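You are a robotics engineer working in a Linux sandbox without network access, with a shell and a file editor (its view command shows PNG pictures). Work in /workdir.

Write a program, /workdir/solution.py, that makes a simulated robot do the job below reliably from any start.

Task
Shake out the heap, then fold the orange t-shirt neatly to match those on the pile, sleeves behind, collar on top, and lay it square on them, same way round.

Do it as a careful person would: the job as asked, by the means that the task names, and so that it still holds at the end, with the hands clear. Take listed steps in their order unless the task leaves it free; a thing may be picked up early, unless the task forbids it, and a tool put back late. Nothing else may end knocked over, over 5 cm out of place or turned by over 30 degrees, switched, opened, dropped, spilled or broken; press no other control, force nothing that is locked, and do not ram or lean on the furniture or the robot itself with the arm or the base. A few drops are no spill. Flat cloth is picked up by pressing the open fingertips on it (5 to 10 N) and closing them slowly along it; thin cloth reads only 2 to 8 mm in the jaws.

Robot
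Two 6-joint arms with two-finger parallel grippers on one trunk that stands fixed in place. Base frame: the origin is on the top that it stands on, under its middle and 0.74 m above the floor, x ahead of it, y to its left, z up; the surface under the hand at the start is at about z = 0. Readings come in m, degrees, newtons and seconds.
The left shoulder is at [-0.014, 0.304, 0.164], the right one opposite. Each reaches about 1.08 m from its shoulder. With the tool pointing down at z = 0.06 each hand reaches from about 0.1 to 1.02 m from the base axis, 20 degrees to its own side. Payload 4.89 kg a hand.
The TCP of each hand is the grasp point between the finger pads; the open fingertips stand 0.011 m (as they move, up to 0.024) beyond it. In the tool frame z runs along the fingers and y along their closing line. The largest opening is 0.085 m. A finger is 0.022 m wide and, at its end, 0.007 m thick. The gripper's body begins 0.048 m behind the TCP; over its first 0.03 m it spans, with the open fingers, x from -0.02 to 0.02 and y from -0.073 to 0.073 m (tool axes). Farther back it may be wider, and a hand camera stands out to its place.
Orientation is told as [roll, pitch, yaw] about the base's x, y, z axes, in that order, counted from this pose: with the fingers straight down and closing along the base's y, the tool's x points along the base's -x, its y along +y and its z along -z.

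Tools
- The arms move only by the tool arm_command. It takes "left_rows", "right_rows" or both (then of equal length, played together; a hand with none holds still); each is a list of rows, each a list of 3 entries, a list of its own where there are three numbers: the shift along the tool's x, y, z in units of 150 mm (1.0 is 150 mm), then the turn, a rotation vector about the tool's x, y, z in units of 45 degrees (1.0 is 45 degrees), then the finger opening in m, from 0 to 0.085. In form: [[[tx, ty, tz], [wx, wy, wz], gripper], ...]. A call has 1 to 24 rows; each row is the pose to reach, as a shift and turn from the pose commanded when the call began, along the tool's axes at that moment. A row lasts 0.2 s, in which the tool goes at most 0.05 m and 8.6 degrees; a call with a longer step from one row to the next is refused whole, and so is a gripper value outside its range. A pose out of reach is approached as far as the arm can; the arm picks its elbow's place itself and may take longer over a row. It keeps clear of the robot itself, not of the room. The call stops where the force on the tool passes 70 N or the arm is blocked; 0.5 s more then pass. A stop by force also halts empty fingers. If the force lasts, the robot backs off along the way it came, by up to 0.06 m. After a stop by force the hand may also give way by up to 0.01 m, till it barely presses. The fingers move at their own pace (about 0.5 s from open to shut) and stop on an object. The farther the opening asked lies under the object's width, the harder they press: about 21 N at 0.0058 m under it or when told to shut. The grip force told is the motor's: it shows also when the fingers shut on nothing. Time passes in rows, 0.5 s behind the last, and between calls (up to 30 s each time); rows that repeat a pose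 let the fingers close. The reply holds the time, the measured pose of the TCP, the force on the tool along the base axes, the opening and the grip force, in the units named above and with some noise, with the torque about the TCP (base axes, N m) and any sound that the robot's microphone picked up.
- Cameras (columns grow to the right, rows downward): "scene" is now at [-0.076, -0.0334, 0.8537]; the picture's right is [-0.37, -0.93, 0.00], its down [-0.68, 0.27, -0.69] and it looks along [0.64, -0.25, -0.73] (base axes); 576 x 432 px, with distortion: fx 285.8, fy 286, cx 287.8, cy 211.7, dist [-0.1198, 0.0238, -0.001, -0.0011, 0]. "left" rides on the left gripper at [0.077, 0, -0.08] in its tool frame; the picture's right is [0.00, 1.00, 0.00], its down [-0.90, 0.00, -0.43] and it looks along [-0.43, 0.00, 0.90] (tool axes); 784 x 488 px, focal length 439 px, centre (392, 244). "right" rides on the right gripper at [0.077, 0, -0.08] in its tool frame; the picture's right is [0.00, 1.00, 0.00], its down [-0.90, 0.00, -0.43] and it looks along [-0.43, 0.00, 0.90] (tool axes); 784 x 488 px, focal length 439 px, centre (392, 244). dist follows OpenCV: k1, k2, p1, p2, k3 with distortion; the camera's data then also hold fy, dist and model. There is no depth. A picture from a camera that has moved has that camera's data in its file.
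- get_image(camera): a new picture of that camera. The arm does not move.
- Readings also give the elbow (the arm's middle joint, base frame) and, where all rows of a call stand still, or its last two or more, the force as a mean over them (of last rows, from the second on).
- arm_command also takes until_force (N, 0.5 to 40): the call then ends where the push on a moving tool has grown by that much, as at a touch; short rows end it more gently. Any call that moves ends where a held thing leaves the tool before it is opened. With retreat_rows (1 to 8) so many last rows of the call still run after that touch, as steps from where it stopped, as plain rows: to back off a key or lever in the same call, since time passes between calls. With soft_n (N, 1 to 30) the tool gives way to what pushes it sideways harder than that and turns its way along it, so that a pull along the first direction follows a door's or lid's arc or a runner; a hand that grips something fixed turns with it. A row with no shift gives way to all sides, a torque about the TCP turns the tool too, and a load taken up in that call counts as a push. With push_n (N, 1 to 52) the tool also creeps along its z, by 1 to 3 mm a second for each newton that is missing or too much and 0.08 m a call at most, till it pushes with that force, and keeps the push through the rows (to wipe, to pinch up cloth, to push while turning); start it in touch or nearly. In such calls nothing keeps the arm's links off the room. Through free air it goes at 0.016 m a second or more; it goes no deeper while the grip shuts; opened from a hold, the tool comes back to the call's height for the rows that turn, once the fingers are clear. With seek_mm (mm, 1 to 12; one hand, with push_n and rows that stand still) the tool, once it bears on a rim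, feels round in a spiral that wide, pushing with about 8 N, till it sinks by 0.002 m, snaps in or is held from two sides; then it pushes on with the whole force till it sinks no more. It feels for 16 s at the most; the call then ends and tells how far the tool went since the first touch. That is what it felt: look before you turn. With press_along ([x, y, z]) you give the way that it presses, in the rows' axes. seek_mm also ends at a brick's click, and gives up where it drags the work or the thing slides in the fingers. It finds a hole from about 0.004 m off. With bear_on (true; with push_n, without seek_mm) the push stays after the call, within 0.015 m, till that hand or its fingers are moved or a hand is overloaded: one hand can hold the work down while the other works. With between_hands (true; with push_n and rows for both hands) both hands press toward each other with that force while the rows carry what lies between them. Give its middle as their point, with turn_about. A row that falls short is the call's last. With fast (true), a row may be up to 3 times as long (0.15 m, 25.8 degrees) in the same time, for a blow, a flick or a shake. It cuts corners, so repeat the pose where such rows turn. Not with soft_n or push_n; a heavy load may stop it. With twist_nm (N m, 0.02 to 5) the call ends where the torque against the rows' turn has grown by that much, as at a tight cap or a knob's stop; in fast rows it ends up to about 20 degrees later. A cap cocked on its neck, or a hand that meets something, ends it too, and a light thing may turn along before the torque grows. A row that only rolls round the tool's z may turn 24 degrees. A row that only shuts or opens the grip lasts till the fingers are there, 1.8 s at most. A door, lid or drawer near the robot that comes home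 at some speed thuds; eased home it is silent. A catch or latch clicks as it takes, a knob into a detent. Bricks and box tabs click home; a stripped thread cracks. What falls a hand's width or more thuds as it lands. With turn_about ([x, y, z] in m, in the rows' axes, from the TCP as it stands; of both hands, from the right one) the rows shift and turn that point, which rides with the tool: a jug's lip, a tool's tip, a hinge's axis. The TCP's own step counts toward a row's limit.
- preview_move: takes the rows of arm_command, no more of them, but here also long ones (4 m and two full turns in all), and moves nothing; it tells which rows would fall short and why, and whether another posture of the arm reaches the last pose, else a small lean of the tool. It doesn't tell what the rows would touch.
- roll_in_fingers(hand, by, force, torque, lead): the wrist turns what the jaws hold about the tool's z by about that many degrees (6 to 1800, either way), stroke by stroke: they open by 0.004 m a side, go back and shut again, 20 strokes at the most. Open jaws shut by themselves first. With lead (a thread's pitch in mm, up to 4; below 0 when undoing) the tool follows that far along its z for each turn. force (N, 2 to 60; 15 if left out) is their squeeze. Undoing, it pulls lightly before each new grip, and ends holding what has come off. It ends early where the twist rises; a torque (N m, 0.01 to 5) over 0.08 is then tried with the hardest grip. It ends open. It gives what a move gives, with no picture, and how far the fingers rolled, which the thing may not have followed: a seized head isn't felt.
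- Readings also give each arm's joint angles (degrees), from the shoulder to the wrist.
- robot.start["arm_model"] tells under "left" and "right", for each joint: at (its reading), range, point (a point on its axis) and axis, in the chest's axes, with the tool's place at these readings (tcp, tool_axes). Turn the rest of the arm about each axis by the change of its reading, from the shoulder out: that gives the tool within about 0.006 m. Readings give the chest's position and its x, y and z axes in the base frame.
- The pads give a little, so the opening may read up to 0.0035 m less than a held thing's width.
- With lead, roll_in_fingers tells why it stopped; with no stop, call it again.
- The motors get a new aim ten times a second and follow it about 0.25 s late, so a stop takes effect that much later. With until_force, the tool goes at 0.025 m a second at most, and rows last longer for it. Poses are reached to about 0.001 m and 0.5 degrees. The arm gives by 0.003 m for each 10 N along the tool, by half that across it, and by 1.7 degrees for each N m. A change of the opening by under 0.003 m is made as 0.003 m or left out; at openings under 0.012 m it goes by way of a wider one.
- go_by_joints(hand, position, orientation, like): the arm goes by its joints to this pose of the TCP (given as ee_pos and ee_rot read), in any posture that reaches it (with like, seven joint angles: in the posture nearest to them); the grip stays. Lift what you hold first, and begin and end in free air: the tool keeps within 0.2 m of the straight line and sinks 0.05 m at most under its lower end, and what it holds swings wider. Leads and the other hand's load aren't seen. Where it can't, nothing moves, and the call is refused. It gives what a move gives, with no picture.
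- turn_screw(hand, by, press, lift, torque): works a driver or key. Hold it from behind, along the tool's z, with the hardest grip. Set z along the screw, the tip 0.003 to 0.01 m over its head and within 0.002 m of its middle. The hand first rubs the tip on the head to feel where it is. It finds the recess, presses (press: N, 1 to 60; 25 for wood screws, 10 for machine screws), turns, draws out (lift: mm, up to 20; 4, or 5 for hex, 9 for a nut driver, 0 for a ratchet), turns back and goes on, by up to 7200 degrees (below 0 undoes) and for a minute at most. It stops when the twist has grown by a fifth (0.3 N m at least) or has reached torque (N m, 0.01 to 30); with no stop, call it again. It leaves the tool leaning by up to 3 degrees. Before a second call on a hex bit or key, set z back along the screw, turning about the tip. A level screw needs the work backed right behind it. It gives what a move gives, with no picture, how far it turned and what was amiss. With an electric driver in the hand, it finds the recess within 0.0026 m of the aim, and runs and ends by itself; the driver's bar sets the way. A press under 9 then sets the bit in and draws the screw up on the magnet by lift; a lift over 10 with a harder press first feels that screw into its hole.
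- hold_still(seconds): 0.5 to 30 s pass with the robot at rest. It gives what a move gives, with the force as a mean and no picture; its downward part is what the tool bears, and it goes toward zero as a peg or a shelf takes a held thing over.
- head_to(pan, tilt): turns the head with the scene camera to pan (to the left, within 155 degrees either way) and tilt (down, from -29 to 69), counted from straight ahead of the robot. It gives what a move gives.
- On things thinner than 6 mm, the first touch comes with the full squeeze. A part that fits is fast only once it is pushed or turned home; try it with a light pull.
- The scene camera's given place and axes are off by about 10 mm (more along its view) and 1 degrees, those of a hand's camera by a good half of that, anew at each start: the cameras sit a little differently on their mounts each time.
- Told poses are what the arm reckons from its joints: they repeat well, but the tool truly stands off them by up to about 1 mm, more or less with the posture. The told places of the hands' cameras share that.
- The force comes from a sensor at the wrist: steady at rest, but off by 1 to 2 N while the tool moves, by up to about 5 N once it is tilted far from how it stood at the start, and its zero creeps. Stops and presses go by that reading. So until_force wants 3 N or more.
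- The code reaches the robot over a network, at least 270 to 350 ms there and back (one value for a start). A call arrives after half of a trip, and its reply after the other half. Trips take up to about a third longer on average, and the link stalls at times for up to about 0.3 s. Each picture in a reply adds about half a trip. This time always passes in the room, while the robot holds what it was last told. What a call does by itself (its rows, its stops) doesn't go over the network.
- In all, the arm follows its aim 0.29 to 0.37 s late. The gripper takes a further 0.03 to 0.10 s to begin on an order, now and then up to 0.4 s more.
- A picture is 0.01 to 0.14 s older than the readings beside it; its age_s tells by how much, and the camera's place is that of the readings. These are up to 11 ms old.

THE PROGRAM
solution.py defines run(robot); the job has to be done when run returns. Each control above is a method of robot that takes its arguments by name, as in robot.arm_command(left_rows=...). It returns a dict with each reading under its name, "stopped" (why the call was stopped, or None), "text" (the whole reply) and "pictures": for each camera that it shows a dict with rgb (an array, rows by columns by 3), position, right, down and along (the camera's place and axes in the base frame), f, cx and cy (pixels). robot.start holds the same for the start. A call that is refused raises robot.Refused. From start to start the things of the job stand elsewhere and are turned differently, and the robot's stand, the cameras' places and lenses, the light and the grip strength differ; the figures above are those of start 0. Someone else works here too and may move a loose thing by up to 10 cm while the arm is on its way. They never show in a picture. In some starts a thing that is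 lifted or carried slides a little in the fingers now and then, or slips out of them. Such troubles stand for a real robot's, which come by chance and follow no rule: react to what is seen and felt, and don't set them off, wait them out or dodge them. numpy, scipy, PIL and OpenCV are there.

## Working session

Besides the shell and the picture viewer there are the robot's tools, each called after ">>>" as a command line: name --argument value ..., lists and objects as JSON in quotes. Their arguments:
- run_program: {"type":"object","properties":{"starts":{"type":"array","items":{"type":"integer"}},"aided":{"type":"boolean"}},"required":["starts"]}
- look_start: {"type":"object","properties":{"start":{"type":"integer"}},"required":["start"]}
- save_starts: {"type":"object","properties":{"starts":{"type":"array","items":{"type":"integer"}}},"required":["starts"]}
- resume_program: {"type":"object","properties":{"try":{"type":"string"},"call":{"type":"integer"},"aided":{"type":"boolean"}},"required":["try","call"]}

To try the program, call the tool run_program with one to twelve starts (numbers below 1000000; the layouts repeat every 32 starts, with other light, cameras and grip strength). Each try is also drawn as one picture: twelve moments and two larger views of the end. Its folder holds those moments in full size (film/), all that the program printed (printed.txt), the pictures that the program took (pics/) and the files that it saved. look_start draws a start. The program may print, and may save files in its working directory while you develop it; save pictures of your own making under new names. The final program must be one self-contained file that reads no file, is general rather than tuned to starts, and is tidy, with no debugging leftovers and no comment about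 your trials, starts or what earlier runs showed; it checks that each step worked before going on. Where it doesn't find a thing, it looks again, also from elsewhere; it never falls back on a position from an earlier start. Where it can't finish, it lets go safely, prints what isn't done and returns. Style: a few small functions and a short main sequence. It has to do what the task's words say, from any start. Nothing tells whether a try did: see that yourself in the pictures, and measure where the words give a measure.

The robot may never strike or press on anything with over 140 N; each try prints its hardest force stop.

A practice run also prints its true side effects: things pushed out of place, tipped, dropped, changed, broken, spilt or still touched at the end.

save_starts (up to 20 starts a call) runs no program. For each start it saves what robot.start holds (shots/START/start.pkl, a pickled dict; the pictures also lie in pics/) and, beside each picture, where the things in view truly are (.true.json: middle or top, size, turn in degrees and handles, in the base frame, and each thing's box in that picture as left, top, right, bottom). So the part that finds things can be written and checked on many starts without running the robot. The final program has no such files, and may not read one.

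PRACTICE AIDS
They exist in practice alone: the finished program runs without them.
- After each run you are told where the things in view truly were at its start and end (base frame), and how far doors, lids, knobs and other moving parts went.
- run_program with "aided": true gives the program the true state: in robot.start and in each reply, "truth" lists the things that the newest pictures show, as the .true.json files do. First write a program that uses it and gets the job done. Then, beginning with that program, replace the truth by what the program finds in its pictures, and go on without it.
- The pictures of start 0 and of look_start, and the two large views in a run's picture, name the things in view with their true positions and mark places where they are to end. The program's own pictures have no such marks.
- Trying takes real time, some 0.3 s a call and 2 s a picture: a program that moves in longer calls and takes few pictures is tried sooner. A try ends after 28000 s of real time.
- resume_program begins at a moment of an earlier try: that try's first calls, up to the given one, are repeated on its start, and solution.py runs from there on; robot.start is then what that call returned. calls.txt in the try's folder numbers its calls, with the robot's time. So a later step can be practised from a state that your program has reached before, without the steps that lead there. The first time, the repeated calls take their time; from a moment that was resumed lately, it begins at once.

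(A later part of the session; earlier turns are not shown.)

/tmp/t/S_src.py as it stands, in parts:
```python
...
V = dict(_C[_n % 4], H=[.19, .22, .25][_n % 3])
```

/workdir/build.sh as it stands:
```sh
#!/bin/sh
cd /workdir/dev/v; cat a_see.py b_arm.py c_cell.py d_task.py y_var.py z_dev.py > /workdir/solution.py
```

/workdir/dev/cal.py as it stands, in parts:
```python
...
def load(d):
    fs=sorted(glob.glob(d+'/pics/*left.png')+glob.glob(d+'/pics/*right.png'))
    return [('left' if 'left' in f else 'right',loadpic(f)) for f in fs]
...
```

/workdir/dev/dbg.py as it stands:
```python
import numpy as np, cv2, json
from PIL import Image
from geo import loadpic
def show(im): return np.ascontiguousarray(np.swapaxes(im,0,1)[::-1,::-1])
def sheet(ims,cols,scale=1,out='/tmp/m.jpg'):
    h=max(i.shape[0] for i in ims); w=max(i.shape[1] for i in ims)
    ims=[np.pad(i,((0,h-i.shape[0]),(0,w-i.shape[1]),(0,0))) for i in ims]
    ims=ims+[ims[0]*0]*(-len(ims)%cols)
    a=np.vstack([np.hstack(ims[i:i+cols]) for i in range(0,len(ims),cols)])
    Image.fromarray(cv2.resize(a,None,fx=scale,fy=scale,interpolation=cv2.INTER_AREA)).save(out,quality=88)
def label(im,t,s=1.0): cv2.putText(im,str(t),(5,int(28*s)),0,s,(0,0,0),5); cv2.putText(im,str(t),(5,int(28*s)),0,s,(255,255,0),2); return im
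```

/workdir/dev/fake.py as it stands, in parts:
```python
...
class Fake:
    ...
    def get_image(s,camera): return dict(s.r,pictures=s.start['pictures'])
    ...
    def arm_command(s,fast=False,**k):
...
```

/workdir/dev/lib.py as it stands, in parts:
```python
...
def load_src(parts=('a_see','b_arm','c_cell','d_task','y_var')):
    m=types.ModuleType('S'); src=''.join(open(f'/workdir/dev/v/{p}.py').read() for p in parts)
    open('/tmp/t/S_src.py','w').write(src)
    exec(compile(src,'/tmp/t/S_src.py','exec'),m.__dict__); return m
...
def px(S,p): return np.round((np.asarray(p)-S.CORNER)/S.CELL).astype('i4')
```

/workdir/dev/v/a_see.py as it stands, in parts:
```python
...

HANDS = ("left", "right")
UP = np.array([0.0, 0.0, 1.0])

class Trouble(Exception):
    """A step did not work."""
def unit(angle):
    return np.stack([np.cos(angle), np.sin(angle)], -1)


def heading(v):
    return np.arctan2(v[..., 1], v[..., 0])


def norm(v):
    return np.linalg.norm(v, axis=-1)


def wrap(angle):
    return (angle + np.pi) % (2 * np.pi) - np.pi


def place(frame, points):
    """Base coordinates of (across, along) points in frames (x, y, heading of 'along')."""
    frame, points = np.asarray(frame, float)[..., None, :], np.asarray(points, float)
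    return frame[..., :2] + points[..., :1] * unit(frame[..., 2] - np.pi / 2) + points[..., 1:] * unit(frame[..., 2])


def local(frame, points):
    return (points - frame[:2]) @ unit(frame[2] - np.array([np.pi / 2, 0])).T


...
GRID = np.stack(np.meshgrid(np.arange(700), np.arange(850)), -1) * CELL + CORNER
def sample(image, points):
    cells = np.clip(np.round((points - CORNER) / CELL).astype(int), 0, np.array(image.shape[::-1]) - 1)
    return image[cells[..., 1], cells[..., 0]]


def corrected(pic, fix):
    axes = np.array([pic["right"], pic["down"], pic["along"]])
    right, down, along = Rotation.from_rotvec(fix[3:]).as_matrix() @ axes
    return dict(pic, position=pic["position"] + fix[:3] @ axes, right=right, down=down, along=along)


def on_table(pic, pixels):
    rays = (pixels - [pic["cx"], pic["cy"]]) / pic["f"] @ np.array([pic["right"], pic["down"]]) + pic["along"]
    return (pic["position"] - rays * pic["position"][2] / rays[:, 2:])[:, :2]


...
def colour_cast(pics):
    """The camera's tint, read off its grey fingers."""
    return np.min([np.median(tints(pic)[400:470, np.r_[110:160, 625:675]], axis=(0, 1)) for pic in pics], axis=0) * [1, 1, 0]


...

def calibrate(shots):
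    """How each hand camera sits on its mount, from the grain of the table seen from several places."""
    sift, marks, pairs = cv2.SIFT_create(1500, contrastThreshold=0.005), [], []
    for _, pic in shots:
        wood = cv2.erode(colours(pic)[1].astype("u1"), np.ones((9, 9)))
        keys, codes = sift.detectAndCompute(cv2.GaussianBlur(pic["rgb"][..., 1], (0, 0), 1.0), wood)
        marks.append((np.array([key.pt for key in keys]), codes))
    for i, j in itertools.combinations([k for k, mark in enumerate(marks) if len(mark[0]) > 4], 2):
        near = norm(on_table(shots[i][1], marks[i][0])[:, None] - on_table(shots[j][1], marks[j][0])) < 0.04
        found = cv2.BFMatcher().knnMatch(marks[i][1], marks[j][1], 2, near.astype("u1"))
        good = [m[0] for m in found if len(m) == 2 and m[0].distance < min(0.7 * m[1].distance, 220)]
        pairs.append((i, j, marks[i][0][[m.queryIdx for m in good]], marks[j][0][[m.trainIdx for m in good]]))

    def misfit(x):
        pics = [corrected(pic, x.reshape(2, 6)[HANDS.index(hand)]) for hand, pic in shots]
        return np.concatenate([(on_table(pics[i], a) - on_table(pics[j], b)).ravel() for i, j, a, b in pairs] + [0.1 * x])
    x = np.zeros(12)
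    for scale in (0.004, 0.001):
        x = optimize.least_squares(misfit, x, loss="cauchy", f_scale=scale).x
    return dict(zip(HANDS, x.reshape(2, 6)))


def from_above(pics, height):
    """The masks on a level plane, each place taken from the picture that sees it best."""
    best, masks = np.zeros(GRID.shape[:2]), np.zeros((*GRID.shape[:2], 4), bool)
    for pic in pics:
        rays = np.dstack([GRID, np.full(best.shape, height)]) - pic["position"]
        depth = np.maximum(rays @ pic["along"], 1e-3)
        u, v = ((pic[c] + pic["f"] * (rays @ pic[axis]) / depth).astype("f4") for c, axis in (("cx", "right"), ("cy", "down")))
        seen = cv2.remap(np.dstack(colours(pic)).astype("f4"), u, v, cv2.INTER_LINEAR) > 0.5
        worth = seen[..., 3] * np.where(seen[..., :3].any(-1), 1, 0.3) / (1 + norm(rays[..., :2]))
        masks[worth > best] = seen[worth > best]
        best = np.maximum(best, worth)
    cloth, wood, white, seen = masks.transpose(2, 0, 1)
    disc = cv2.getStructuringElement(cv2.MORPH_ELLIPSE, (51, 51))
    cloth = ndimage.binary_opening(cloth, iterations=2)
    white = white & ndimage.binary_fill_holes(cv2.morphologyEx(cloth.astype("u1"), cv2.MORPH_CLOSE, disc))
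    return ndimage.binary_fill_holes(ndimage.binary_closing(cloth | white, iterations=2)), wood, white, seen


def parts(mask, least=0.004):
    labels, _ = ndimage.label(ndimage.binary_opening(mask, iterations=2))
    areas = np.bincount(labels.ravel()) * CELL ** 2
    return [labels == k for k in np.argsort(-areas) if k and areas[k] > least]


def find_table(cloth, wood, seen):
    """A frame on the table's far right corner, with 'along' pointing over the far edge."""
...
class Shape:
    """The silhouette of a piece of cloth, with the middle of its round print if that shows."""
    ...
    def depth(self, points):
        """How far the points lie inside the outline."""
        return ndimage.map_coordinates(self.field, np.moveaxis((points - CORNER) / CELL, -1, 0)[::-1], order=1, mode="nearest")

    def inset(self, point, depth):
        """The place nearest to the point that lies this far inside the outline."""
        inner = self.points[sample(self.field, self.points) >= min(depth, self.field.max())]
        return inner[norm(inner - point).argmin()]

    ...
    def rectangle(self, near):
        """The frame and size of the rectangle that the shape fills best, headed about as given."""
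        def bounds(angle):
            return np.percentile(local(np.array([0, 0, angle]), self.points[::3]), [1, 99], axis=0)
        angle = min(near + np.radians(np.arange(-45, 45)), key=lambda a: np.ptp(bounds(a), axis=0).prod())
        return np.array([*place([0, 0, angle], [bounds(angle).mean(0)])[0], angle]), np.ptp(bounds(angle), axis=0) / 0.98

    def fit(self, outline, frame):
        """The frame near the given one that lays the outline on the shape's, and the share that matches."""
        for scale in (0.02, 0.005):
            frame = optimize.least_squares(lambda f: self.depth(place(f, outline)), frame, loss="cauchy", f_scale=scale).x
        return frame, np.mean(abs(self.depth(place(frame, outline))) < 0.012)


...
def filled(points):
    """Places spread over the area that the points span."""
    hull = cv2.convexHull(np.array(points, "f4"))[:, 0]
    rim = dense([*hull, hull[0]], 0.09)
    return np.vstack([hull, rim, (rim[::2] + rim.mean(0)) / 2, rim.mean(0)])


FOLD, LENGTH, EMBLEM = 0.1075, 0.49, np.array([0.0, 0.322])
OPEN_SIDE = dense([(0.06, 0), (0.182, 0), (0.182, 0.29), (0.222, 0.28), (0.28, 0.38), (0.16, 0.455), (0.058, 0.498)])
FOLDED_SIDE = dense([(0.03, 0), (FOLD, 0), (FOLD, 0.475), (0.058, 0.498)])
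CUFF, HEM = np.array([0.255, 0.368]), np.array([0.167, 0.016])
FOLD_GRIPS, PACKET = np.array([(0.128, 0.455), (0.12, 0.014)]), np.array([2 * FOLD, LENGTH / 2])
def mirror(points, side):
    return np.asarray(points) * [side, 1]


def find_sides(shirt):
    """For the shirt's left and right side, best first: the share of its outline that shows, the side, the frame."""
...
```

View /tmp/m.jpg

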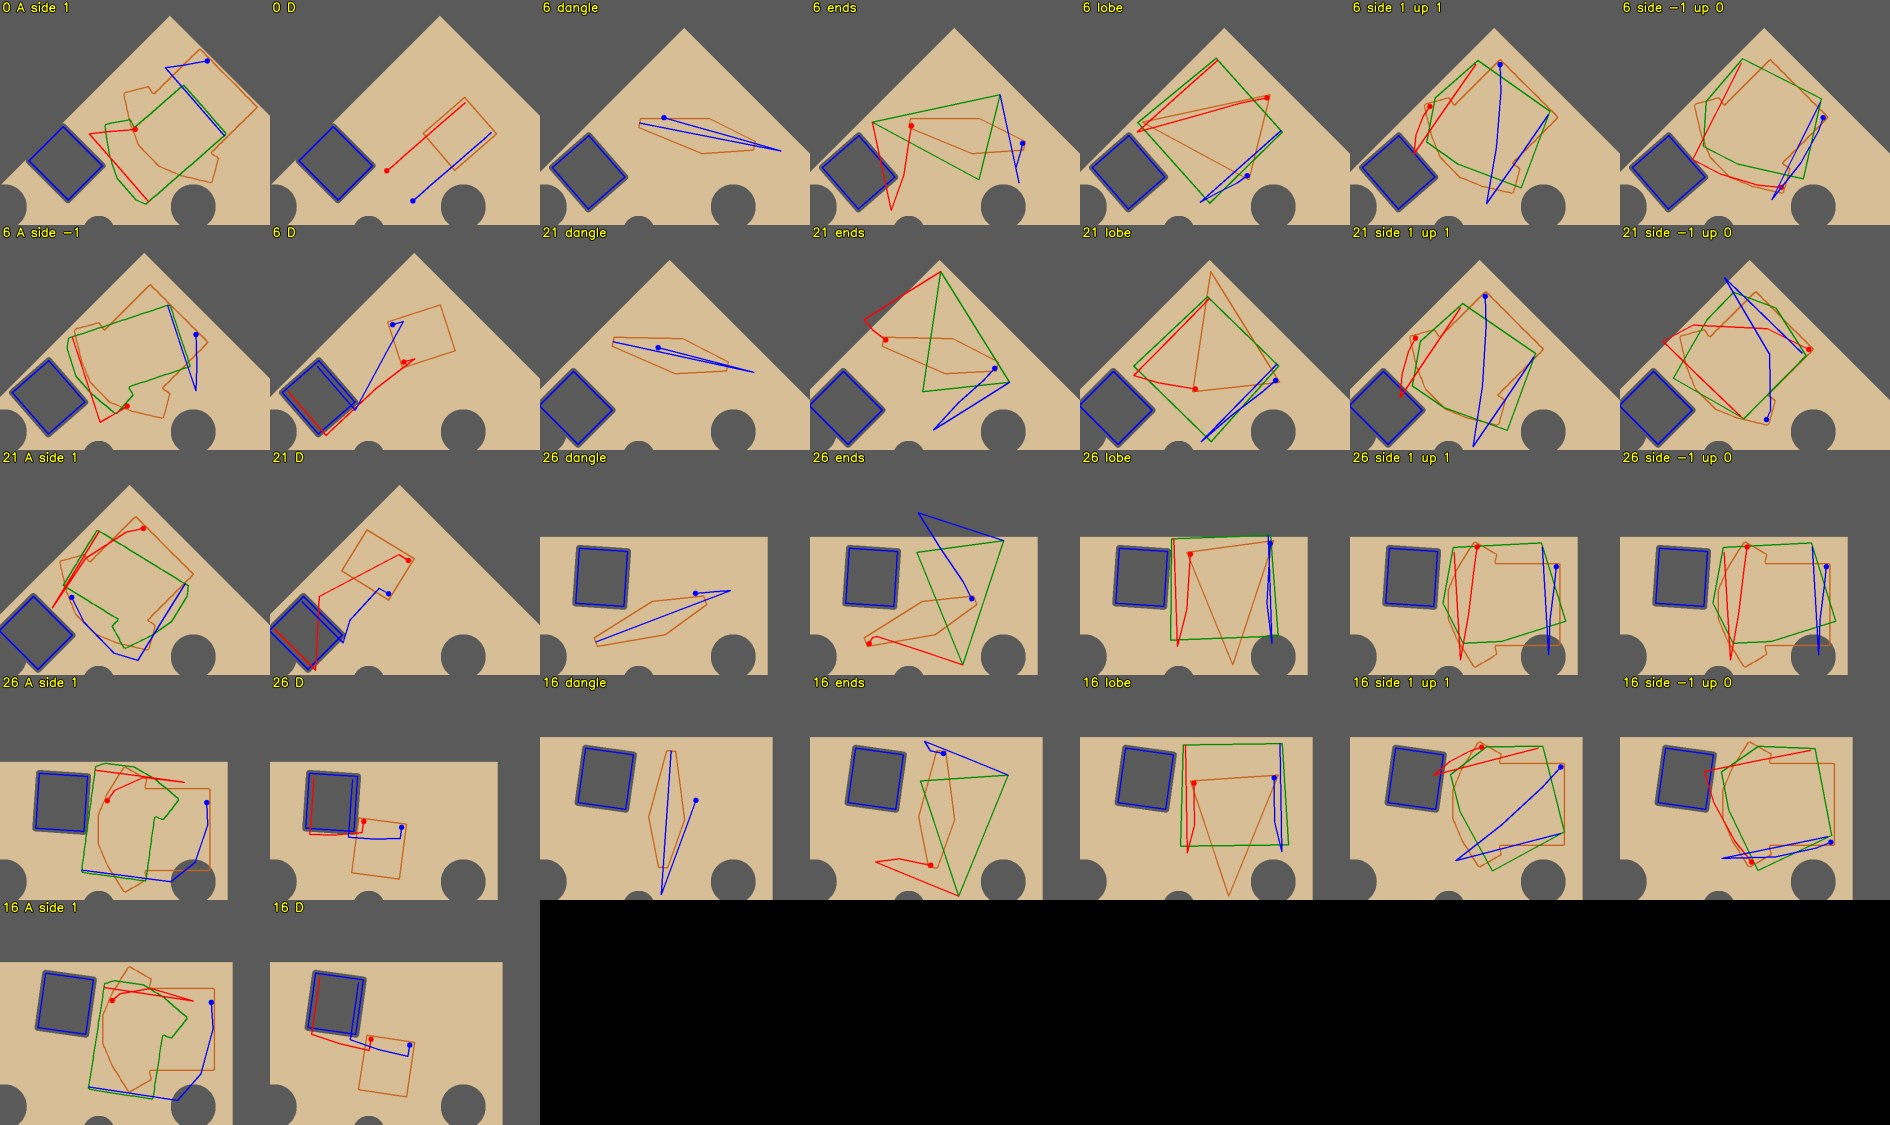

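```bash
cd /workdir/dev/v && cat > b_arm.py <<'EOF'


# ---------------------------------------------------------------- the arms' reach
# A pose is the fingertips' x, y, z, the yaw, and the wrist's lean toward x and y (degrees).
# A stance is the left and the right hand's pose, and a path is a row of stances.

SHOULDERS = np.array([[0.06, 0.42, 0.164], [0.06, -0.42, 0.164]])
REST = np.array([[0.4, 0.34, 0.42, 45, 0, 0], [0.45, -0.3, 0.42, -45, 0, 0]])
MAST = np.array([-0.05, 0.0])
DOWN = np.diag([-1.0, 1.0, -1.0])
TIP = 0.0245
RADII = np.array([0.012, 0.042, 0.033, 0.045, 0.055, 0.055, 0.055, 0.045, 0.045, 0.045, 0.06, 0.065, 0.055, 0.055, 0.07])
LEANS = np.vstack([[0, 0], *[size * unit(np.arange(8) * np.pi / 4) for size in (14, 28, 42)]])
PILE_TOP = 0.041
STEPS = 3


def tool_axes(poses):
    flat = np.reshape(poses, (-1, np.shape(poses)[-1]))
    lean = Rotation.from_rotvec(np.c_[-flat[:, 5], flat[:, 4], 0 * flat[:, 4]], degrees=True).as_matrix()
    yaw = Rotation.from_rotvec(flat[:, 3:4] * UP, degrees=True).as_matrix()
    return (lean @ yaw @ DOWN).reshape(*np.shape(poses)[:-1], 3, 3)


def leaned(poses, leans):
    """The poses with a lean added, given across and along the fingers' closing line."""
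    ahead = unit(np.radians(poses[..., 3]))
    added = leans[..., :1] * ahead + leans[..., 1:] * ahead[..., ::-1] * [-1, 1]
    return poses + np.concatenate([0 * added, 0 * added, added], -1)


def arm_balls(hand, poses):
    """The middles of balls that cover the arm, and the room that its joints have left."""
    axes, shoulder, side = tool_axes(poses), SHOULDERS[hand], 2 * hand - 1
    tip, z = poses[..., :3], axes[..., 2]
    wrist = tip - (TIP + 0.242) * z
    radius = norm((wrist - shoulder)[..., :2])
    swing = heading(wrist - shoulder) - side * np.arcsin(np.minimum(0.134 / radius, 1))
    across = np.stack([-np.sin(swing), np.cos(swing), 0 * swing], -1)
    link = np.cross(z, across)
    knuckle = wrist - 0.1 * link / norm(link)[..., None]
    forearm = knuckle - side * 0.134 * across
    span = norm(forearm - shoulder)[..., None]
    line, rise = (forearm - shoulder) / span, (span ** 2 + 0.425 ** 2 - 0.392 ** 2) / (2 * span)
    elbow = shoulder + rise * line + np.sqrt(np.maximum(0.425 ** 2 - rise ** 2, 0)) * np.cross(line, across)
    balls = [tip - 0.012 * z, tip - 0.09 * z, tip + axes @ [0.077, 0, -0.11], tip - 0.17 * z, wrist, knuckle]
    balls += [forearm + share * (elbow - forearm) for share in np.linspace(0, 1, 5)]
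    balls += [elbow + share * (shoulder - elbow) + side * 0.137 * across for share in np.linspace(0, 1, 4)]
    roll = np.radians(poses[..., 3]) - swing
    roll += wrap(heading(-np.einsum("...i,...ij", link, axes)) - roll)
    limits = [0.81 - span[..., 0], span[..., 0] - 0.175, radius - 0.16, 0.1 * (3.03 - abs(roll)), 0.002 * (55 - norm(poses[..., 4:]))]
    own = norm(np.stack(balls[:5], -2) - balls[-1][..., None, :]) - RADII[:5] - 0.095
    return np.stack(balls, -2), np.concatenate([np.stack(limits, -1), own], -1)


def arms_gaps(left, right):
    return (norm(left[..., :11, None, :] - right[..., None, :11, :]) - RADII[:11] - RADII[:11, None]).min(-1)


def shortfall(gaps):
    return 100 * np.maximum(0.008 - gaps.min(-1), 0)


class Room:
    """What is known of the table, the wall with its bins at the table's end, and the pile."""

    def __init__(self):
        self.table = self.pile = self.pile_size = None
        self.random = np.random.default_rng(0)

    def off_pile(self, points):
        excess = abs(local(self.pile, points)) - self.pile_size / 2
        return norm(np.maximum(excess, 0)) + np.minimum(excess.max(-1), 0)

    def ground(self, points):
        return PILE_TOP * (self.off_pile(points) < 0.01)

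    def free(self, points):
        """How much bare table there is around the points."""
        gaps = [-local(self.table, points).max(-1), self.off_pile(points) - 0.015, norm(points - MAST) - 0.07, points[..., 0] + 0.03]
        return np.min(gaps + [norm(points - shoulder[:2]) - 0.1 for shoulder in SHOULDERS], axis=0)

    def clearance(self, hand, poses):
        """The arm's balls, and the room that they and its joints have left."""
        balls, slack = arm_balls(hand, poses)
        flat, height = balls[..., :2], balls[..., 2]
        gaps = np.minimum(norm(flat - MAST) - 0.04, norm(flat - SHOULDERS[1 - hand, :2]) - 0.17)
        gaps[..., 1:] = np.minimum(gaps, height)[..., 1:]
        if self.table is not None:
            wall = (self.table[:2] - flat) @ unit(self.table[2] - np.pi / 2) + 0.01
            bins = np.stack([wall - 0.11, abs(height - 0.46) - 0.1], -1)
            gaps = np.min([gaps, wall, norm(np.maximum(bins, 0)) + np.minimum(bins.max(-1), 0)], axis=0)
        if self.pile is not None:
            pile = np.hypot(np.maximum(self.off_pile(flat[..., :3, :]), 0), np.maximum(height[..., :3] - PILE_TOP + 0.02, 0))
            gaps[..., :3] = np.minimum(gaps[..., :3], pile)
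        return balls, np.concatenate([gaps - RADII, slack], -1)

    def gaps(self, stances):
        (left, left_gaps), (right, right_gaps) = (self.clearance(hand, stances[..., hand, :]) for hand in BOTH)
        return np.concatenate([left_gaps, right_gaps, arms_gaps(left, right)], -1)

    def ease(self, wished, give, tied):
        """Bends a path as little as it takes to keep the arms clear; gives it, its cost and its narrowest gap."""
        def bent(x):
            x = x.reshape(*x.shape[:-1], 2, 6) * give
            shift = x[..., :1, :4] if tied else x[..., :4]
            return leaned(wished + shift @ np.eye(4, 6), x[..., 4:])

        def cost(x):
            x = x.reshape(-1, 12)
            strain = (np.minimum(self.gaps(bent(x + 1e-3 * np.eye(13, 12, -1)[:, None])) - 0.012, 0) ** 2).sum(-1) / 0.007 ** 2
            steps = np.diff(x, axis=0, prepend=0, append=0)
            slope = (strain[1:] - strain[0]).T / 1e-3 + 0.1 * x - np.diff(steps, axis=0)
            return strain[0].sum() + 0.05 * (x ** 2).sum() + 0.5 * (steps ** 2).sum(), slope.ravel()
        bounds = np.where(give.reshape(-1, 1) > 0, [-4, 4], 0)
        best = optimize.minimize(cost, np.zeros(give.size), jac=True, bounds=bounds, options={"maxiter": 60, "ftol": 1e-4})
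        path = bent(best.x.reshape(-1, 12))
        return path, best.fun, self.gaps(path).min()

    def rough(self, hand, poses):
        """For rows of key poses, a pinch first: the cost of each row at its best leans, and the arm's balls."""
        balls, gaps = self.clearance(hand, poses)
        costs = shortfall(gaps)
        for key in range(poses.shape[1]):
            tight, leans = np.nonzero(costs[:, key])[0], LEANS if key else LEANS[abs(LEANS[:, 1]) < 1]
            if len(tight):
                tried, gaps = self.clearance(hand, leaned(poses[tight, key, None], leans))
                cost = shortfall(gaps) + 0.3 * (norm(leans) / 45) ** 2
                balls[tight, key], costs[tight, key] = tried[np.arange(len(tight)), cost.argmin(1)], cost.min(1)
        return costs.sum(1), balls

    def rate(self, tracks):
        """Rough costs and key stances for each way that the hands can share these tracks of one or two grips."""
        grips, arms = tracks.shape[2], {}
        for hand, grip, flip in itertools.product(BOTH[2 - grips:], range(grips), (0, 180)):
            poses = tracks[:, :, grip].copy()
            roll = poses[..., 3] + flip - np.degrees(heading(poses[..., :2] - SHOULDERS[hand, :2])) + 20 * (2 * hand - 1)
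            poses[..., 3] += flip - 360 * np.round(roll.mean(1) / 360)[:, None]
            arms[hand, grip, flip] = poses, *self.rough(hand, poses)
        if grips == 1:
            ways = [(cost, np.stack([0 * poses + REST[0], poses], 2)) for poses, cost, _ in arms.values()]
        else:
            pairs = [(arms[0, g, a], arms[1, 1 - g, b]) for g, a, b in itertools.product((0, 1), (0, 180), (0, 180))]
            ways = [(a[1] + b[1] + 0.5 * shortfall(arms_gaps(a[2], b[2])).sum(1), np.stack([a[0], b[0]], 2)) for a, b in pairs]
        return tuple(np.array(column) for column in zip(*ways))

    def plan(self, tracks, extra=0):
        """The easiest of these tracks: its number, and its path from over the pinch on, with STEPS stances to each key."""
        costs, ways = self.rate(tracks)
        extra, options = extra + 0 * costs, []
        for way in zip(*np.unravel_index(np.argsort(costs + extra, axis=None)[:8], costs.shape)):
            keys = np.vstack([ways[way][:1] + 0.13 * RISE, ways[way]])
            wished = np.vstack([*(np.linspace(a, b, STEPS, endpoint=False) for a, b in zip(keys, keys[1:])), keys[-1:]])
            give = freedom(wished, 0.12)
            give[STEPS] *= [0, 0, 0, 0, 1, 0]
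            path, cost, gap = self.ease(wished, give, tracks.shape[2] == 2)
            options.append((cost / 10 + extra[way], gap, way[1], path))
            if cost < 3:
                break
        _, gap, number, path = min(options, key=lambda option: option[0])
        if gap < -0.012:
            raise Trouble("the arms cannot make that move")
        return number, path

    def choose(self, footprint, tracks):
        """Frames on the table where this footprint has room and the tracks that go with it are easy, and their costs."""
        footprint = filled(footprint)
        frames = np.c_[place(self.table, self.random.uniform(-0.8, 0, (30000, 2))), self.random.uniform(-np.pi, np.pi, 30000)]
        for count in (300, 120, 80):
            cramped = 100 * np.maximum(0.025 - self.free(place(frames, footprint)).min(1), 0)
            kept = np.argsort(cramped + self.random.uniform(0, 1.5, len(frames)) * (count > 200))[:count]
            now, *later = (self.rate(track)[0].min(0) for track in tracks(frames[kept]))
            costs = cramped[kept] + sum(later)
            order = np.argsort(costs + now)[:6]
            best = frames[kept][order]
            frames = np.vstack([best, *(best + self.random.normal(0, [0.02, 0.02, 0.1], (count // 5, 6, 3)))])
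        return best, costs[order]


def freedom(path, share):
    """How far each number of a path may readily give: the place by a share of its height, and the lean."""
    return np.minimum(path[..., 2:3], 0.4) * [share, share, share / 2, 0, 0, 0] + [0, 0, 0, 0, 20, 20]


def track(frames, spots, twist=90):
    """Poses from frames (track, key) and spots (key, grip: across, along, height, lean across, lean along)."""
    spots = np.array(spots, float)
    frames = np.broadcast_to(frames, (len(frames), len(spots), 3))
    yaw = np.degrees(np.unwrap(frames[..., 2:], axis=1)) + twist
    columns = [place(frames, spots[..., :2]), spots[..., 2:3], yaw[..., None], place(frames * [0, 0, 1], spots[..., 3:])]
    return np.concatenate([np.broadcast_to(c, (len(frames), *spots.shape[:2], c.shape[-1])) for c in columns], -1)


def between(a, b, share=0.5):
    return a + share * np.concatenate([(b - a)[..., :2], wrap(b - a)[..., 2:]], -1)


def divided(stances, shift, turn):
    """The path through these stances in steps of at most this shift and turn."""
    legs = [stances[:1]]
    for a, b in zip(stances, stances[1:]):
        lean = norm((b - a)[:, 4:])
        count = max((lean + abs(b - a)[:, 3]).max() / turn, (norm((b - a)[:, :3]) + TIP * np.radians(lean)).max() / shift)
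        legs.append(np.linspace(a, b, int(count) + 2)[1:])
    return np.vstack(legs)
EOF
cat > c_cell.py <<'EOF'


# ---------------------------------------------------------------- the robot at work

class Moved(Trouble):
    """The shirt is not where it was seen, or the fingers found nothing there."""


class Cell:
    def __init__(self, robot):
        self.robot, self.state, self.room = robot, robot.start, Room()
        self.grip = np.full(2, OPEN)
        self.cast = self.fix = self.shirt = self.dropped_at = None

    def reading(self, hand, name):
        return np.array(self.state[f"{HANDS[hand]}_{name}"])

    def axes(self, hand):
        return Rotation.from_euler("xyz", self.reading(hand, "ee_rot"), degrees=True).as_matrix() @ DOWN

    def pose(self, hand):
        axes, joints = self.axes(hand), self.reading(hand, "joint angles")
        turn = np.cross(UP, -axes[:, 2])
        turn *= np.arccos(np.clip(-axes[2, 2], -1, 1)) / max(norm(turn), 1e-9)
        yaw = np.radians(joints[0] - joints[6]) * (2 * hand - 1)
        yaw += wrap(heading((Rotation.from_rotvec(-turn).as_matrix() @ axes @ DOWN)[:, 0]) - yaw)
        return np.array([*(self.reading(hand, "ee_pos") + TIP * axes[:, 2]), *np.degrees([yaw, turn[1], -turn[0]])])

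    def stance(self):
        return np.array([self.pose(hand) for hand in BOTH])

    def holds(self, hand):
        return self.grip[hand] == 0 and self.reading(hand, "gripper_width") > 0.0012

    def send(self, path, hands=BOTH, **options):
        """One call along this path, with the fingers at their present setting."""
        for hand in hands:
            poses, axes = np.array(path)[:, hand], self.axes(hand)
            goals = tool_axes(poses)
            shifts = (poses[:, :3] - TIP * goals[:, :, 2] - self.reading(hand, "ee_pos")) @ axes / 0.15
            turns = Rotation.from_matrix(axes.T @ goals).as_rotvec(degrees=True) / 45
            options[HANDS[hand] + "_rows"] = [[s.tolist(), t.tolist(), float(self.grip[hand])] for s, t in zip(shifts, turns)]
        self.state = self.robot.arm_command(**options)
        if "passed its limit" in (self.state["stopped"] or ""):
            raise Trouble("a hand met something")

    def fingers(self, hands, opening, **options):
        self.grip[hands] = opening
        self.send([self.stance()], hands, **options)

    def follow(self, path):
        """Goes along the path, takes it up again where a call ends early, and tells whether it arrived."""
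        setbacks = 0
        while len(path) and setbacks < 3:
            path = divided([self.stance(), *path], 0.047, 8)[1:]
            self.send(path[:24])
            off = norm((path[:24] - self.stance()) * [1, 1, 1, 0.002, 0.002, 0.002]).max(1)
            setbacks += off[-1] > 0.015
            path = path[len(off) if off[-1] <= 0.015 else min(off.argmin() + 1, len(off) - 1):]
        return len(path) == 0

    def eased(self, stances, share, tied=False):
        wished = divided([self.stance(), *stances], 0.07, 30)
        give = freedom(wished, share)
        give[0] = 0
        return self.room.ease(wished, give, tied)

    def travel(self, goal):
        """Takes the empty hands to this stance: together or, where they would meet, one after the other."""
        now, options = self.stance(), []
        ways = [[goal], [[goal[0], now[1]], goal], [[now[0], goal[1]], goal], [[REST[0], now[1]], [REST[0], goal[1]], goal], [REST, goal]]
        for way in ways:
            options.append(self.eased(np.array(way), 0.3))
            if options[-1][2] > min(0, self.room.gaps(now).min() - 0.002):
                break
        self.grip[:] = OPEN
        return self.follow(min(options, key=lambda option: option[1])[0][1:])

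    # ------------------------------------------------------------ looking

    def picture(self, hand):
        pic = self.robot.get_image(camera=HANDS[hand])["pictures"][HANDS[hand]]
        return pic if self.fix is None else corrected(dict(pic, cast=self.cast[hand]), self.fix[hand])

    def watch_from(self, *poses):
        self.travel(np.array(poses, float))
        return [self.picture(hand) for hand in BOTH]

    def overview(self, shift=0.0):
        return self.watch_from([0.42 - shift, -0.02 + shift, 0.47, 90, 0, 10], [0.42 - shift, -0.26 + shift, 0.47, -90, 0, -10])

    def survey(self):
        """Calibrates the hand cameras and finds the table and the pile."""
        pics = [self.robot.start["pictures"][name] for name in HANDS]
        pics += self.watch_from([0.38, 0.06, 0.33, 0, 0, 0], [0.42, -0.24, 0.33, 0, 0, 0])
        pics += self.watch_from([0.38, 0.06, 0.38, -80, 0, 0], [0.42, -0.24, 0.38, -135, 0, 0])
        pics += self.overview()
        self.cast = [colour_cast(pics[hand::2]) for hand in BOTH]
        pics = [dict(pic, cast=self.cast[k % 2]) for k, pic in enumerate(pics)]
        self.fix = calibrate(pics)
        pics = [corrected(pic, self.fix[k % 2]) for k, pic in enumerate(pics)]
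        cloth, wood, _, seen = from_above(pics[-2:], 0.0)
        self.room.table = find_table(cloth, wood, seen)
        for shift in (0.08, 0.16, 0.0):
            cloth, _, white, _ = from_above(pics, PILE_TOP)
            shapes = [Shape(mask, white) for mask in parts(cloth, 0.015)]
            for shape in sorted(shapes, key=lambda s: (s.area > 0.1, -s.centre[1]))[:2]:
                if self.measure_pile(shape.centre):
                    return
            pics = self.overview(shift)
        raise Trouble("the pile is not in view")

    def look_down(self, point, height):
        """The cloth at this point as a hand camera sees it from straight above."""
        hand = int(point[1] < -0.1)
        views = np.array([REST] * 19)
        views[:, hand] = [[*(point - 0.06 * unit(a)), 0.36, np.degrees(a), *(22 * unit(a))] for a in np.radians(np.arange(-135, 136, 15))]
        self.travel(views[(shortfall(self.room.gaps(views)) + abs(views[:, hand, 3] - self.pose(hand)[3]) / 1000).argmin()])
        cloth, _, white, _ = from_above([self.picture(hand)], height)
        if self.room.pile is not None and not self.room.ground(point):
            cloth &= self.room.off_pile(GRID) > 0.02
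        masks = parts(cloth & (norm(GRID - point) < 0.3))
        return Shape(min(masks, key=lambda mask: norm(GRID[mask] - point).mean()), white) if masks else None

    def measure_pile(self, near):
        shape = self.look_down(near, PILE_TOP - 0.01)
        if shape is None or shape.emblem is None:
            return False
        frame, size = shape.rectangle(heading(shape.emblem - shape.centre))
        if abs(size - PACKET).max() > 0.035 or shape.area < 0.85 * size.prod():
            return False
        self.room.pile, self.room.pile_size = frame, size
        return True

    def look(self):
        """The shirt as it lies now."""
        for shift in (0.0, 0.0, 0.1):
            cloth, wood, white, _ = from_above(self.overview(shift), 0.006)
            off_pile = self.room.off_pile(GRID)
            if wood[off_pile < -0.015].mean() > 0.08 and self.measure_pile(self.room.pile[:2]):
                continue
            cloth &= local(self.room.table, GRID).max(-1) < 0.04
            masks = parts(cloth & (off_pile > 0.02), 0.012) or parts(cloth)
            if masks:
                self.shirt = Shape(masks[0], white)
                return self.shirt
        raise Trouble("the shirt is not in view")

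    # ------------------------------------------------------------ handling cloth

    def aim(self, path, hands):
        """Hovers over the path's pinch and shifts it by as much as the cloth's edge is seen to be off from there."""
        if not self.travel(path[0]):
            raise Trouble("the hands did not get over the shirt")
        shifts = np.stack(np.meshgrid(*[np.arange(-0.04, 0.041, 0.004)] * 2), -1).reshape(-1, 2)
        for hand in hands:
            pose = path[STEPS, hand]
            cloth, _, _, seen = from_above([self.picture(hand)], pose[2] + 0.003)
            near = seen & (norm(GRID - pose[:2]) < 0.05) & (self.room.off_pile(GRID) > 0.015)
            if near.sum() > 400:
                wrong = ((sample(self.shirt.field, GRID[near] - shifts[:, None]) > 0) != cloth[near]).mean(1)
                best = (wrong + 2 * norm(shifts)).argmin()
                if wrong[best] > 0.2 or norm(shifts[best]) > 0.03:
                    raise Moved("the shirt has been moved")
                path[1:STEPS + 2, hand, :2] += shifts[best]

    def pinch(self, path, hands=BOTH, opening=0.04):
        """Presses the open fingertips on the cloth and closes them along it."""
        self.aim(path, hands)
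        down, missing = path[1:STEPS + 1].copy(), hands
        down[-1, :, 2] += 0.011 * np.sin(np.radians(norm(down[-1, :, 4:])))
        for _ in range(3):
            self.grip[missing] = opening
            self.follow(down)
            self.fingers(missing, 0, push_n=7)
            missing = [hand for hand in hands if not self.holds(hand)]
            if not missing:
                return
            self.fingers(missing, opening)
            down = np.array([self.stance()] * 2)
            for hand in missing:
                down[:, hand, :2] = self.shirt.inset(down[0, hand, :2], self.shirt.depth(down[:1, hand, :2])[0] + 0.008)
                down[:, hand, 2] += [0.025, 0.001]
        self.release(hands)
        raise Moved("the fingers found no cloth")

    def release(self, hands=BOTH, sweep=(0, 0)):
        """Opens the fingers, brushes the cloth's edge flat with them if asked, and draws them back."""
        self.dropped_at = self.stance()[hands, :2].mean(0)
        self.fingers(hands, 0.03)
        away = np.array([self.stance()] * 3)
        away[:, hands, :2] += sweep
        away[1:, hands, :3] -= 0.03 * tool_axes(away[0, hands])[..., 2]
        away[2, hands, 2] += 0.1
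        self.follow(self.eased(away, 0.15)[0][1:])

    def shake(self, path, hands, depth):
        """Jerks the hands down and up again, as far as the arms have room."""
        dips = self.stance() - np.linspace(0, depth, 5)[:, None, None] * RISE
        low = dips[np.cumprod(self.room.gaps(dips[1:]).min(-1) > -0.005).sum()]
        self.send([low, dips[0], low, dips[0], dips[0]], hands, fast=True)

    def stretch(self, path, limit):
        """Draws the hands apart till the cloth is taut; gives the path with the hands that far apart."""
        now = self.stance()
        if limit > norm(now[0, :2] - now[1, :2]) + 0.01:
            self.send(divided(self.eased(apart(now[None], limit), 0.05, True)[0], 0.047, 8)[1:25], until_force=3)
        now = self.stance()
        return self.eased(apart(path, norm(now[0, :2] - now[1, :2]) - (0.02 if self.state["stopped"] else 0)), 0.12, True)[0][1:]


def apart(path, span):
    """The path with the hands at this distance from each other."""
    line = path[:, 0, :2] - path[:, 1, :2]
    step = (span / norm(line)[:, None] - 1) * line / 2
    return path + np.stack([step, -step], 1) @ np.eye(2, 6)
EOF
python3 - <<'EOF'
def sub(f,a,b):
    s=open(f).read(); assert s.count(a)>=1,(f,a); open(f,'w').write(s.replace(a,b))
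sub('a_see.py','''HANDS = ("left", "right")
UP = np.array([0.0, 0.0, 1.0])''','''HANDS, BOTH, RIGHT = ("left", "right"), [0, 1], [1]
UP, RISE = np.eye(3)[2], np.eye(6)[2]
OPEN = 0.085''')
sub('a_see.py','def calibrate(shots):','def calibrate(pics):')
sub('a_see.py','from the grain of the table seen from several places."""','from the table\'s grain in pictures taken by turns."""')
sub('a_see.py','for _, pic in shots:','for pic in pics:')
sub('a_see.py','on_table(shots[i][1], marks[i][0])[:, None] - on_table(shots[j][1], marks[j][0])','on_table(pics[i], marks[i][0])[:, None] - on_table(pics[j], marks[j][0])')
sub('a_see.py','''        pics = [corrected(pic, x.reshape(2, 6)[HANDS.index(hand)]) for hand, pic in shots]
        return np.concatenate([(on_table(pics[i], a) - on_table(pics[j], b)).ravel()''','''        fixed = [corrected(pic, x.reshape(2, 6)[k % 2]) for k, pic in enumerate(pics)]
        return np.concatenate([(on_table(fixed[i], a) - on_table(fixed[j], b)).ravel()''')
sub('a_see.py','return dict(zip(HANDS, x.reshape(2, 6)))','return x.reshape(2, 6)')
EOF
cat > d_task.py <<'EOF'


# ---------------------------------------------------------------- hanging the shirt up and laying it down

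LIFT, HANG = STEPS + 1, 4 * STEPS + 1


def line_frame(a, b):
    """The frame between two grips, with b on its right."""
    return np.array([*(a + b) / 2, heading(b - a) + np.pi / 2])


def hang_tracks(start, span, ends, end_span, height, way=1):
    """Tracks that lift cloth from the start frame till it hangs and draw it down onto the table, to the end frames."""
    ends = ends + [0, 0, np.pi * (way < 0)]
    hang = ends - way * (height - 0.02) * unit(ends[:, 2]) @ np.eye(2, 3)
    start = np.broadcast_to(start, ends.shape)
    frames = np.stack([start, between(start, hang, 0.2), between(start, hang, 0.6), hang, between(hang, ends), ends], 1)
    keys = zip([span] * 3 + [end_span] * 3, [0.002, 0.35 * height, 0.85 * height, height, height / 2, 0.014])
    return track(frames, [[(sign * width / 2, 0, z, 0, 0) for sign in ((-1, 1) if span else (0,))] for width, z in keys])


def pinch_track(frames, a, b):
    a, b = np.array(a), np.array(b)
    return track(frames[:, None], [[(*a, 0.002, 0, 0), (*b, 0.002, 0, 0)]], np.degrees(heading(b - a)) - 90)


def dangle(cell, shirt):
    """Lifts the shirt by one place, shakes it, and draws it out on the table so that its lowest part lies last."""
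    ends = shirt.ends()
    compact = norm(ends[1] - ends[0]) < 0.3 or cell.room.ground(shirt.centre)
    if compact:
        starts = [np.append(shirt.inset(shirt.centre, 0.03), angle) for angle in (0, np.pi / 2)]
    else:
        ends = sorted(ends, key=lambda end: 0 if cell.dropped_at is None else -norm(end - cell.dropped_at))
        starts = [np.append(shirt.inset(end, 0.012), heading(shirt.centre - end) + turn) for turn in (np.pi / 2, 0) for end in ends]
    rope = [(-0.07, 0.02), (0.07, 0.02), (-0.09, -0.3), (0.09, -0.3), (-0.06, -0.55), (0.06, -0.55)]
    goals, costs = cell.room.choose(rope, lambda frames: [hang_tracks(starts[0], 0, frames, 0, 0.66), pinch_track(frames, (0, 0), (0, -0.5))])
    tracks = np.vstack([hang_tracks(start, 0, goals, 0, 0.66) for start in starts])
    tracks[:, 0, 0, 2] += cell.room.ground(tracks[:, 0, 0, :2])
    _, path = cell.room.plan(tracks, np.concatenate([costs + dislike for dislike in (0, 3, 1, 4)[:len(starts)]]))
    if not (compact and take_from_top(cell, path)):
        cell.pinch(path, RIGHT)
    cell.follow(path[LIFT + compact:HANG])
    cell.shake(path, RIGHT, 0.12)
    cell.follow(path[HANG:])
    cell.release(RIGHT)


def take_from_top(cell, path):
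    """Grips a heap no deeper than it takes to get hold of it."""
    cell.aim(path, RIGHT)
    for stance in divided(path[1:STEPS], 0.025, 90)[1:]:
        cell.grip[RIGHT] = 0.04
        cell.follow([stance])
        cell.fingers(RIGHT, 0)
        if cell.holds(1):
            return True
        cell.fingers(RIGHT, 0.04)
    return False


def spread(cell, grips, reach, height, footprint, ways, then=()):
    """Takes the shirt by two places, stretches and shakes it, and draws it down flat."""
    start, span = line_frame(*grips), norm(grips[1] - grips[0])
    options = []
    for way in ways:
        def tracks(frames):
            later = [pinch_track(frames, *mirror(then, way))] if len(then) else []
            return [hang_tracks(start, span, frames, max(reach, span), height, way)] + later
        goals, costs = cell.room.choose(mirror(footprint, way), tracks)
        options.append((tracks(goals)[0], costs))
    _, path = cell.room.plan(*map(np.concatenate, zip(*options)))
    rise = cell.room.ease(apart(path[STEPS:HANG], span), freedom(path[STEPS:HANG], 0.12), True)[0]
    cell.pinch(path)
    cell.follow(rise[1:])
    path = cell.stretch(path[HANG - 1:], reach)
    cell.follow(path[:1])
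    cell.shake(path, BOTH, 0.1)
    cell.follow(path[1:])
    cell.release()


def spread_by_ends(cell, shirt):
    ends = shirt.ends()
    if norm(ends[1] - ends[0]) < 0.4:
        return dangle(cell, shirt)
    footprint = [(-0.29, 0), (0.29, 0), (-0.22, -0.2), (0.22, -0.2), (-0.12, -0.35), (0.12, -0.35)]
    spread(cell, [shirt.inset(end, 0.012) for end in ends], 0.58, 0.42, footprint, (1, -1))


def spread_by_lobe(cell, shirt):
    """Takes the tip that lies farthest from the shape's long axis, and the nearer end."""
    ends = shirt.ends()
    depths = abs(local(line_frame(*ends), shirt.hull)[:, 1])
    tip = shirt.hull[depths.argmax()]
    if depths.max() < 0.15:
        return dangle(cell, shirt)
    footprint = [(-0.22, 0), (0.22, 0), (-0.24, -0.2), (0.24, -0.2), (-0.2, -0.42), (0.2, -0.42)]
    spread(cell, [shirt.inset(point, 0.012) for point in (tip, ends[norm(ends - tip).argmin()])], 0.42, 0.5, footprint, (1, -1))


def spread_by_side(cell, shirt, side, frame):
    """Takes the cuff and the hem's corner of one side and lays the shirt down with its print up."""
    grips = np.array([shirt.inset(point, 0.012) for point in place(frame, mirror([CUFF, HEM], side))])[::side]
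    held = line_frame(CUFF, HEM)
    footprint = mirror(local(held, [(0.28, 0.38), (0.182, 0), (0.058, 0.498), (-0.14, 0.465), (-0.182, 0.3), (-0.182, 0)]), side)
    then = mirror(local(held, FOLD_GRIPS), side)
    spread(cell, grips, norm(CUFF - HEM) + 0.03, 0.5, footprint, [1 if print_up(shirt, frame) else -1], then)


def print_up(shirt, frame):
    return shirt.emblem is not None and norm(local(frame, shirt.emblem) - EMBLEM) < 0.04


def shake_out(cell):
    """Works on the shirt till it lies open with its print up; gives its sides that lie smooth."""
    moves, side_holds = itertools.cycle([dangle, dangle, spread_by_ends, spread_by_lobe]), 0
    for _ in range(18):
        shirt = cell.look()
        sides = find_sides(shirt)
        smooth = [(side, frame) for share, side, frame in sides if share > 0.9 and print_up(shirt, frame) and shirt.area > 0.165]
        if smooth:
            return smooth
        try:
            side_holds = side_holds + 1 if sides[0][0] > 0.7 and side_holds < 3 else 0
            if side_holds:
                spread_by_side(cell, shirt, *sides[0][1:])
            else:
                next(moves)(cell, shirt)
        except Trouble as trouble:
            print("trying again:", trouble)
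            let_go(cell)
    raise Trouble("the shirt does not come to lie open")


# ---------------------------------------------------------------- folding

def side_tracks(frames, side, crease=FOLD + 0.009):
    arcs = [[(side * (crease + (a - crease) * np.cos(s)), b, 0.014 + 0.85 * (a - crease) * np.sin(s), -side * 40 * max(2 * s / np.pi - 1, 0), 0)
             for a, b in (CUFF, HEM)] for s in np.radians(np.arange(0, 181, 45))]
    tracks = track(frames[:, None], arcs, 0)
    tracks[:, 0, :, 2] = 0.002
    return tracks


def cross_tracks(frames, grips=((-0.087, 0.462), (0.087, 0.462))):
    arc = [(1, 0.004, 0), (0.8, 0.14, 0), (0.5, 0.2, 0.3), (0.22, 0.12, 0.8), (0.03, 0.026, 1)]
    return track(frames[:, None], [[(a, share * b, z, 12 * np.sign(a), -V["lean"] * tilt) for a, b in grips] for share, z, tilt in arc], V["twist"])


def pile_tracks(frames, pile, size=PACKET, ground=0.0):
    half, edge, H = size[0] / 2 - 0.022, size[1] / 2 - 0.016, V["H"]
    pile = np.broadcast_to(pile, frames.shape)
    keys = [(frames, edge, ground + 0.008, 0), (frames, edge - 0.05, ground + 0.11, 0), (between(frames, pile), edge - 0.16, ground + H, 0),
            (pile, -0.15, ground + H, 0), (pile, 0.03, 0.13, 25), (pile, edge, PILE_TOP + 0.02, 30)]
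    spots = [[(sign * half, along, z, 12 * sign, tilt) for sign in (-1, 1)] for _, along, z, tilt in keys]
    return track(np.stack([key[0] for key in keys], 1), spots)


def turn_over(cell, sides):
    """Lifts the shirt along one fold line and lays it on its front, with that side folded onto its back."""
    options, layouts = [], []
    for side, frame in sides:
        grips = place(frame, mirror(FOLD_GRIPS, side))[::side]
        start, span = line_frame(*grips), norm(grips[1] - grips[0])

        def tracks(frames):
            ends = np.c_[place(frames, [(-side * FOLD, FOLD_GRIPS[:, 1].mean())])[:, 0], frames[:, 2] + side * np.pi / 2]
            packets = np.c_[place(frames, [(0, LENGTH / 4)])[:, 0], frames[:, 2]]
            return [hang_tracks(start, span, ends, span + 0.006, 0.42, -1), side_tracks(frames, side)[:, ::2],
                    cross_tracks(frames)[:, ::2], pile_tracks(packets, cell.room.pile)[:, [0, 2, 3, 5]]]
        outline = np.vstack([mirror(OPEN_SIDE, side), mirror(FOLDED_SIDE, -side)])
        goals, costs = cell.room.choose(outline, tracks)
        options.append((tracks(goals)[0], costs))
        layouts += [(side, goal, outline) for goal in goals]
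    number, path = cell.room.plan(*map(np.concatenate, zip(*options)))
    side, goal, outline = layouts[number]
    cell.pinch(path)
    cell.follow(path[LIFT:HANG])
    cell.shake(path, BOTH, 0.04)
    cell.follow(path[HANG:])
    cell.release()
    return side, check(cell, outline, goal, "the shirt did not come down flat")


def check(cell, outline, frame, complaint):
    shirt = cell.look()
    frame, share = shirt.fit(outline, frame)
    if share < 0.65 or shirt.emblem is not None:
        raise Trouble(complaint)
    return frame


def carry(cell, tracks, opening=0.04, sweep=(0, 0)):
    _, path = cell.room.plan(tracks)
    cell.pinch(path, BOTH, opening)
    cell.follow(path[LIFT:])
    cell.release(BOTH, sweep)


def fold_side(cell, side, frame):
    carry(cell, side_tracks(frame[None], side), sweep=-side * V["sweep_b"] * unit(frame[2] - np.pi / 2))
    return check(cell, np.vstack([FOLDED_SIDE, mirror(FOLDED_SIDE, -1)]), frame, "the sides are not folded straight")


def fold_across(cell, frame):
    """Folds the collar's end over onto the hem; gives the packet's frame, headed to the fold, and its size."""
    spots = local(frame, cell.shirt.points)
    grips = []
    for edge, sign in zip(np.percentile(spots[abs(spots[:, 1] - 0.44) < 0.015, 0], [1, 99]), (1, -1)):
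        across = edge + sign * V["in_a"]
        grips.append((across, spots[abs(spots[:, 0] - across) < 0.005, 1].max() - V["in_b"]))
    carry(cell, cross_tracks(frame[None], grips), V["w"], -V["sweep"] * unit(frame[2]))
    cell.shirt = cell.look_down(place(frame, [(0, LENGTH / 4)])[0], 0.012)
    return check_packet(cell.shirt, frame[2])


def check_packet(shirt, near):
    if shirt is None or shirt.emblem is None:
        raise Trouble("the shirt's front is not on top")
    frame, size = shirt.rectangle(near)
    if abs(size - PACKET).max() > 0.045 or shirt.area < 0.8 * size.prod():
        raise Trouble("the folded shirt is not square")
    return frame, size


def lay_on_pile(cell, frame, size):
    cell.measure_pile(cell.room.pile[:2])
    carry(cell, pile_tracks(frame[None], cell.room.pile, size), 0.045)
    stack = cell.look_down(cell.room.pile[:2], PILE_TOP + 0.005)
    stack.rectangle(cell.room.pile[2])


def let_go(cell):
    if not cell.grip.all():
        cell.release([hand for hand in BOTH if cell.grip[hand] == 0])


def run(robot):
    cell = Cell(robot)
    cell.survey()
    try:
        side, frame = turn_over(cell, shake_out(cell))
        frame = fold_side(cell, side, frame)
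        lay_on_pile(cell, *fold_across(cell, frame))
    except Trouble as trouble:
        print("not done:", trouble)
        let_go(cell)
EOF
cat > /workdir/dev/dry.py <<'EOF'
"""Runs each step on synthetic silhouettes with the kinematic stand-in."""
import sys; sys.path.insert(0,'/workdir/dev')
from lib import *; import time, pickle, inspect
from dbg import *
from fake import Fake
S=load_src(); np.set_printoptions(precision=2,suppress=True,linewidth=220)
VERB=os.environ.get('V'); L=pickle.load(open('/workdir/dev/layouts.pkl','rb'))
S.from_above=lambda *a: [np.zeros(S.GRID.shape[:2],bool)]*4
def shape(poly,emblem=None):
    m=np.zeros(S.GRID.shape[:2],'u1'); cv2.fillPoly(m,[px(S,poly)],1); w=np.zeros_like(m)
    if emblem is not None: cv2.circle(w,px(S,emblem),24,1,-1)
    return S.Shape(m>0,w>0)
def outline(l,r): return np.vstack([r,S.mirror(l,-1)[::-1]])
def cell(n):
    r=Fake(n); c=S.Cell(r); l=L[n]; a=np.radians(round(l['angle']/45)*45)
    c.room.table=np.array([*(l['hi'][0]*S.unit(a)+l['hi'][1]*S.unit(a-np.pi/2)),a])
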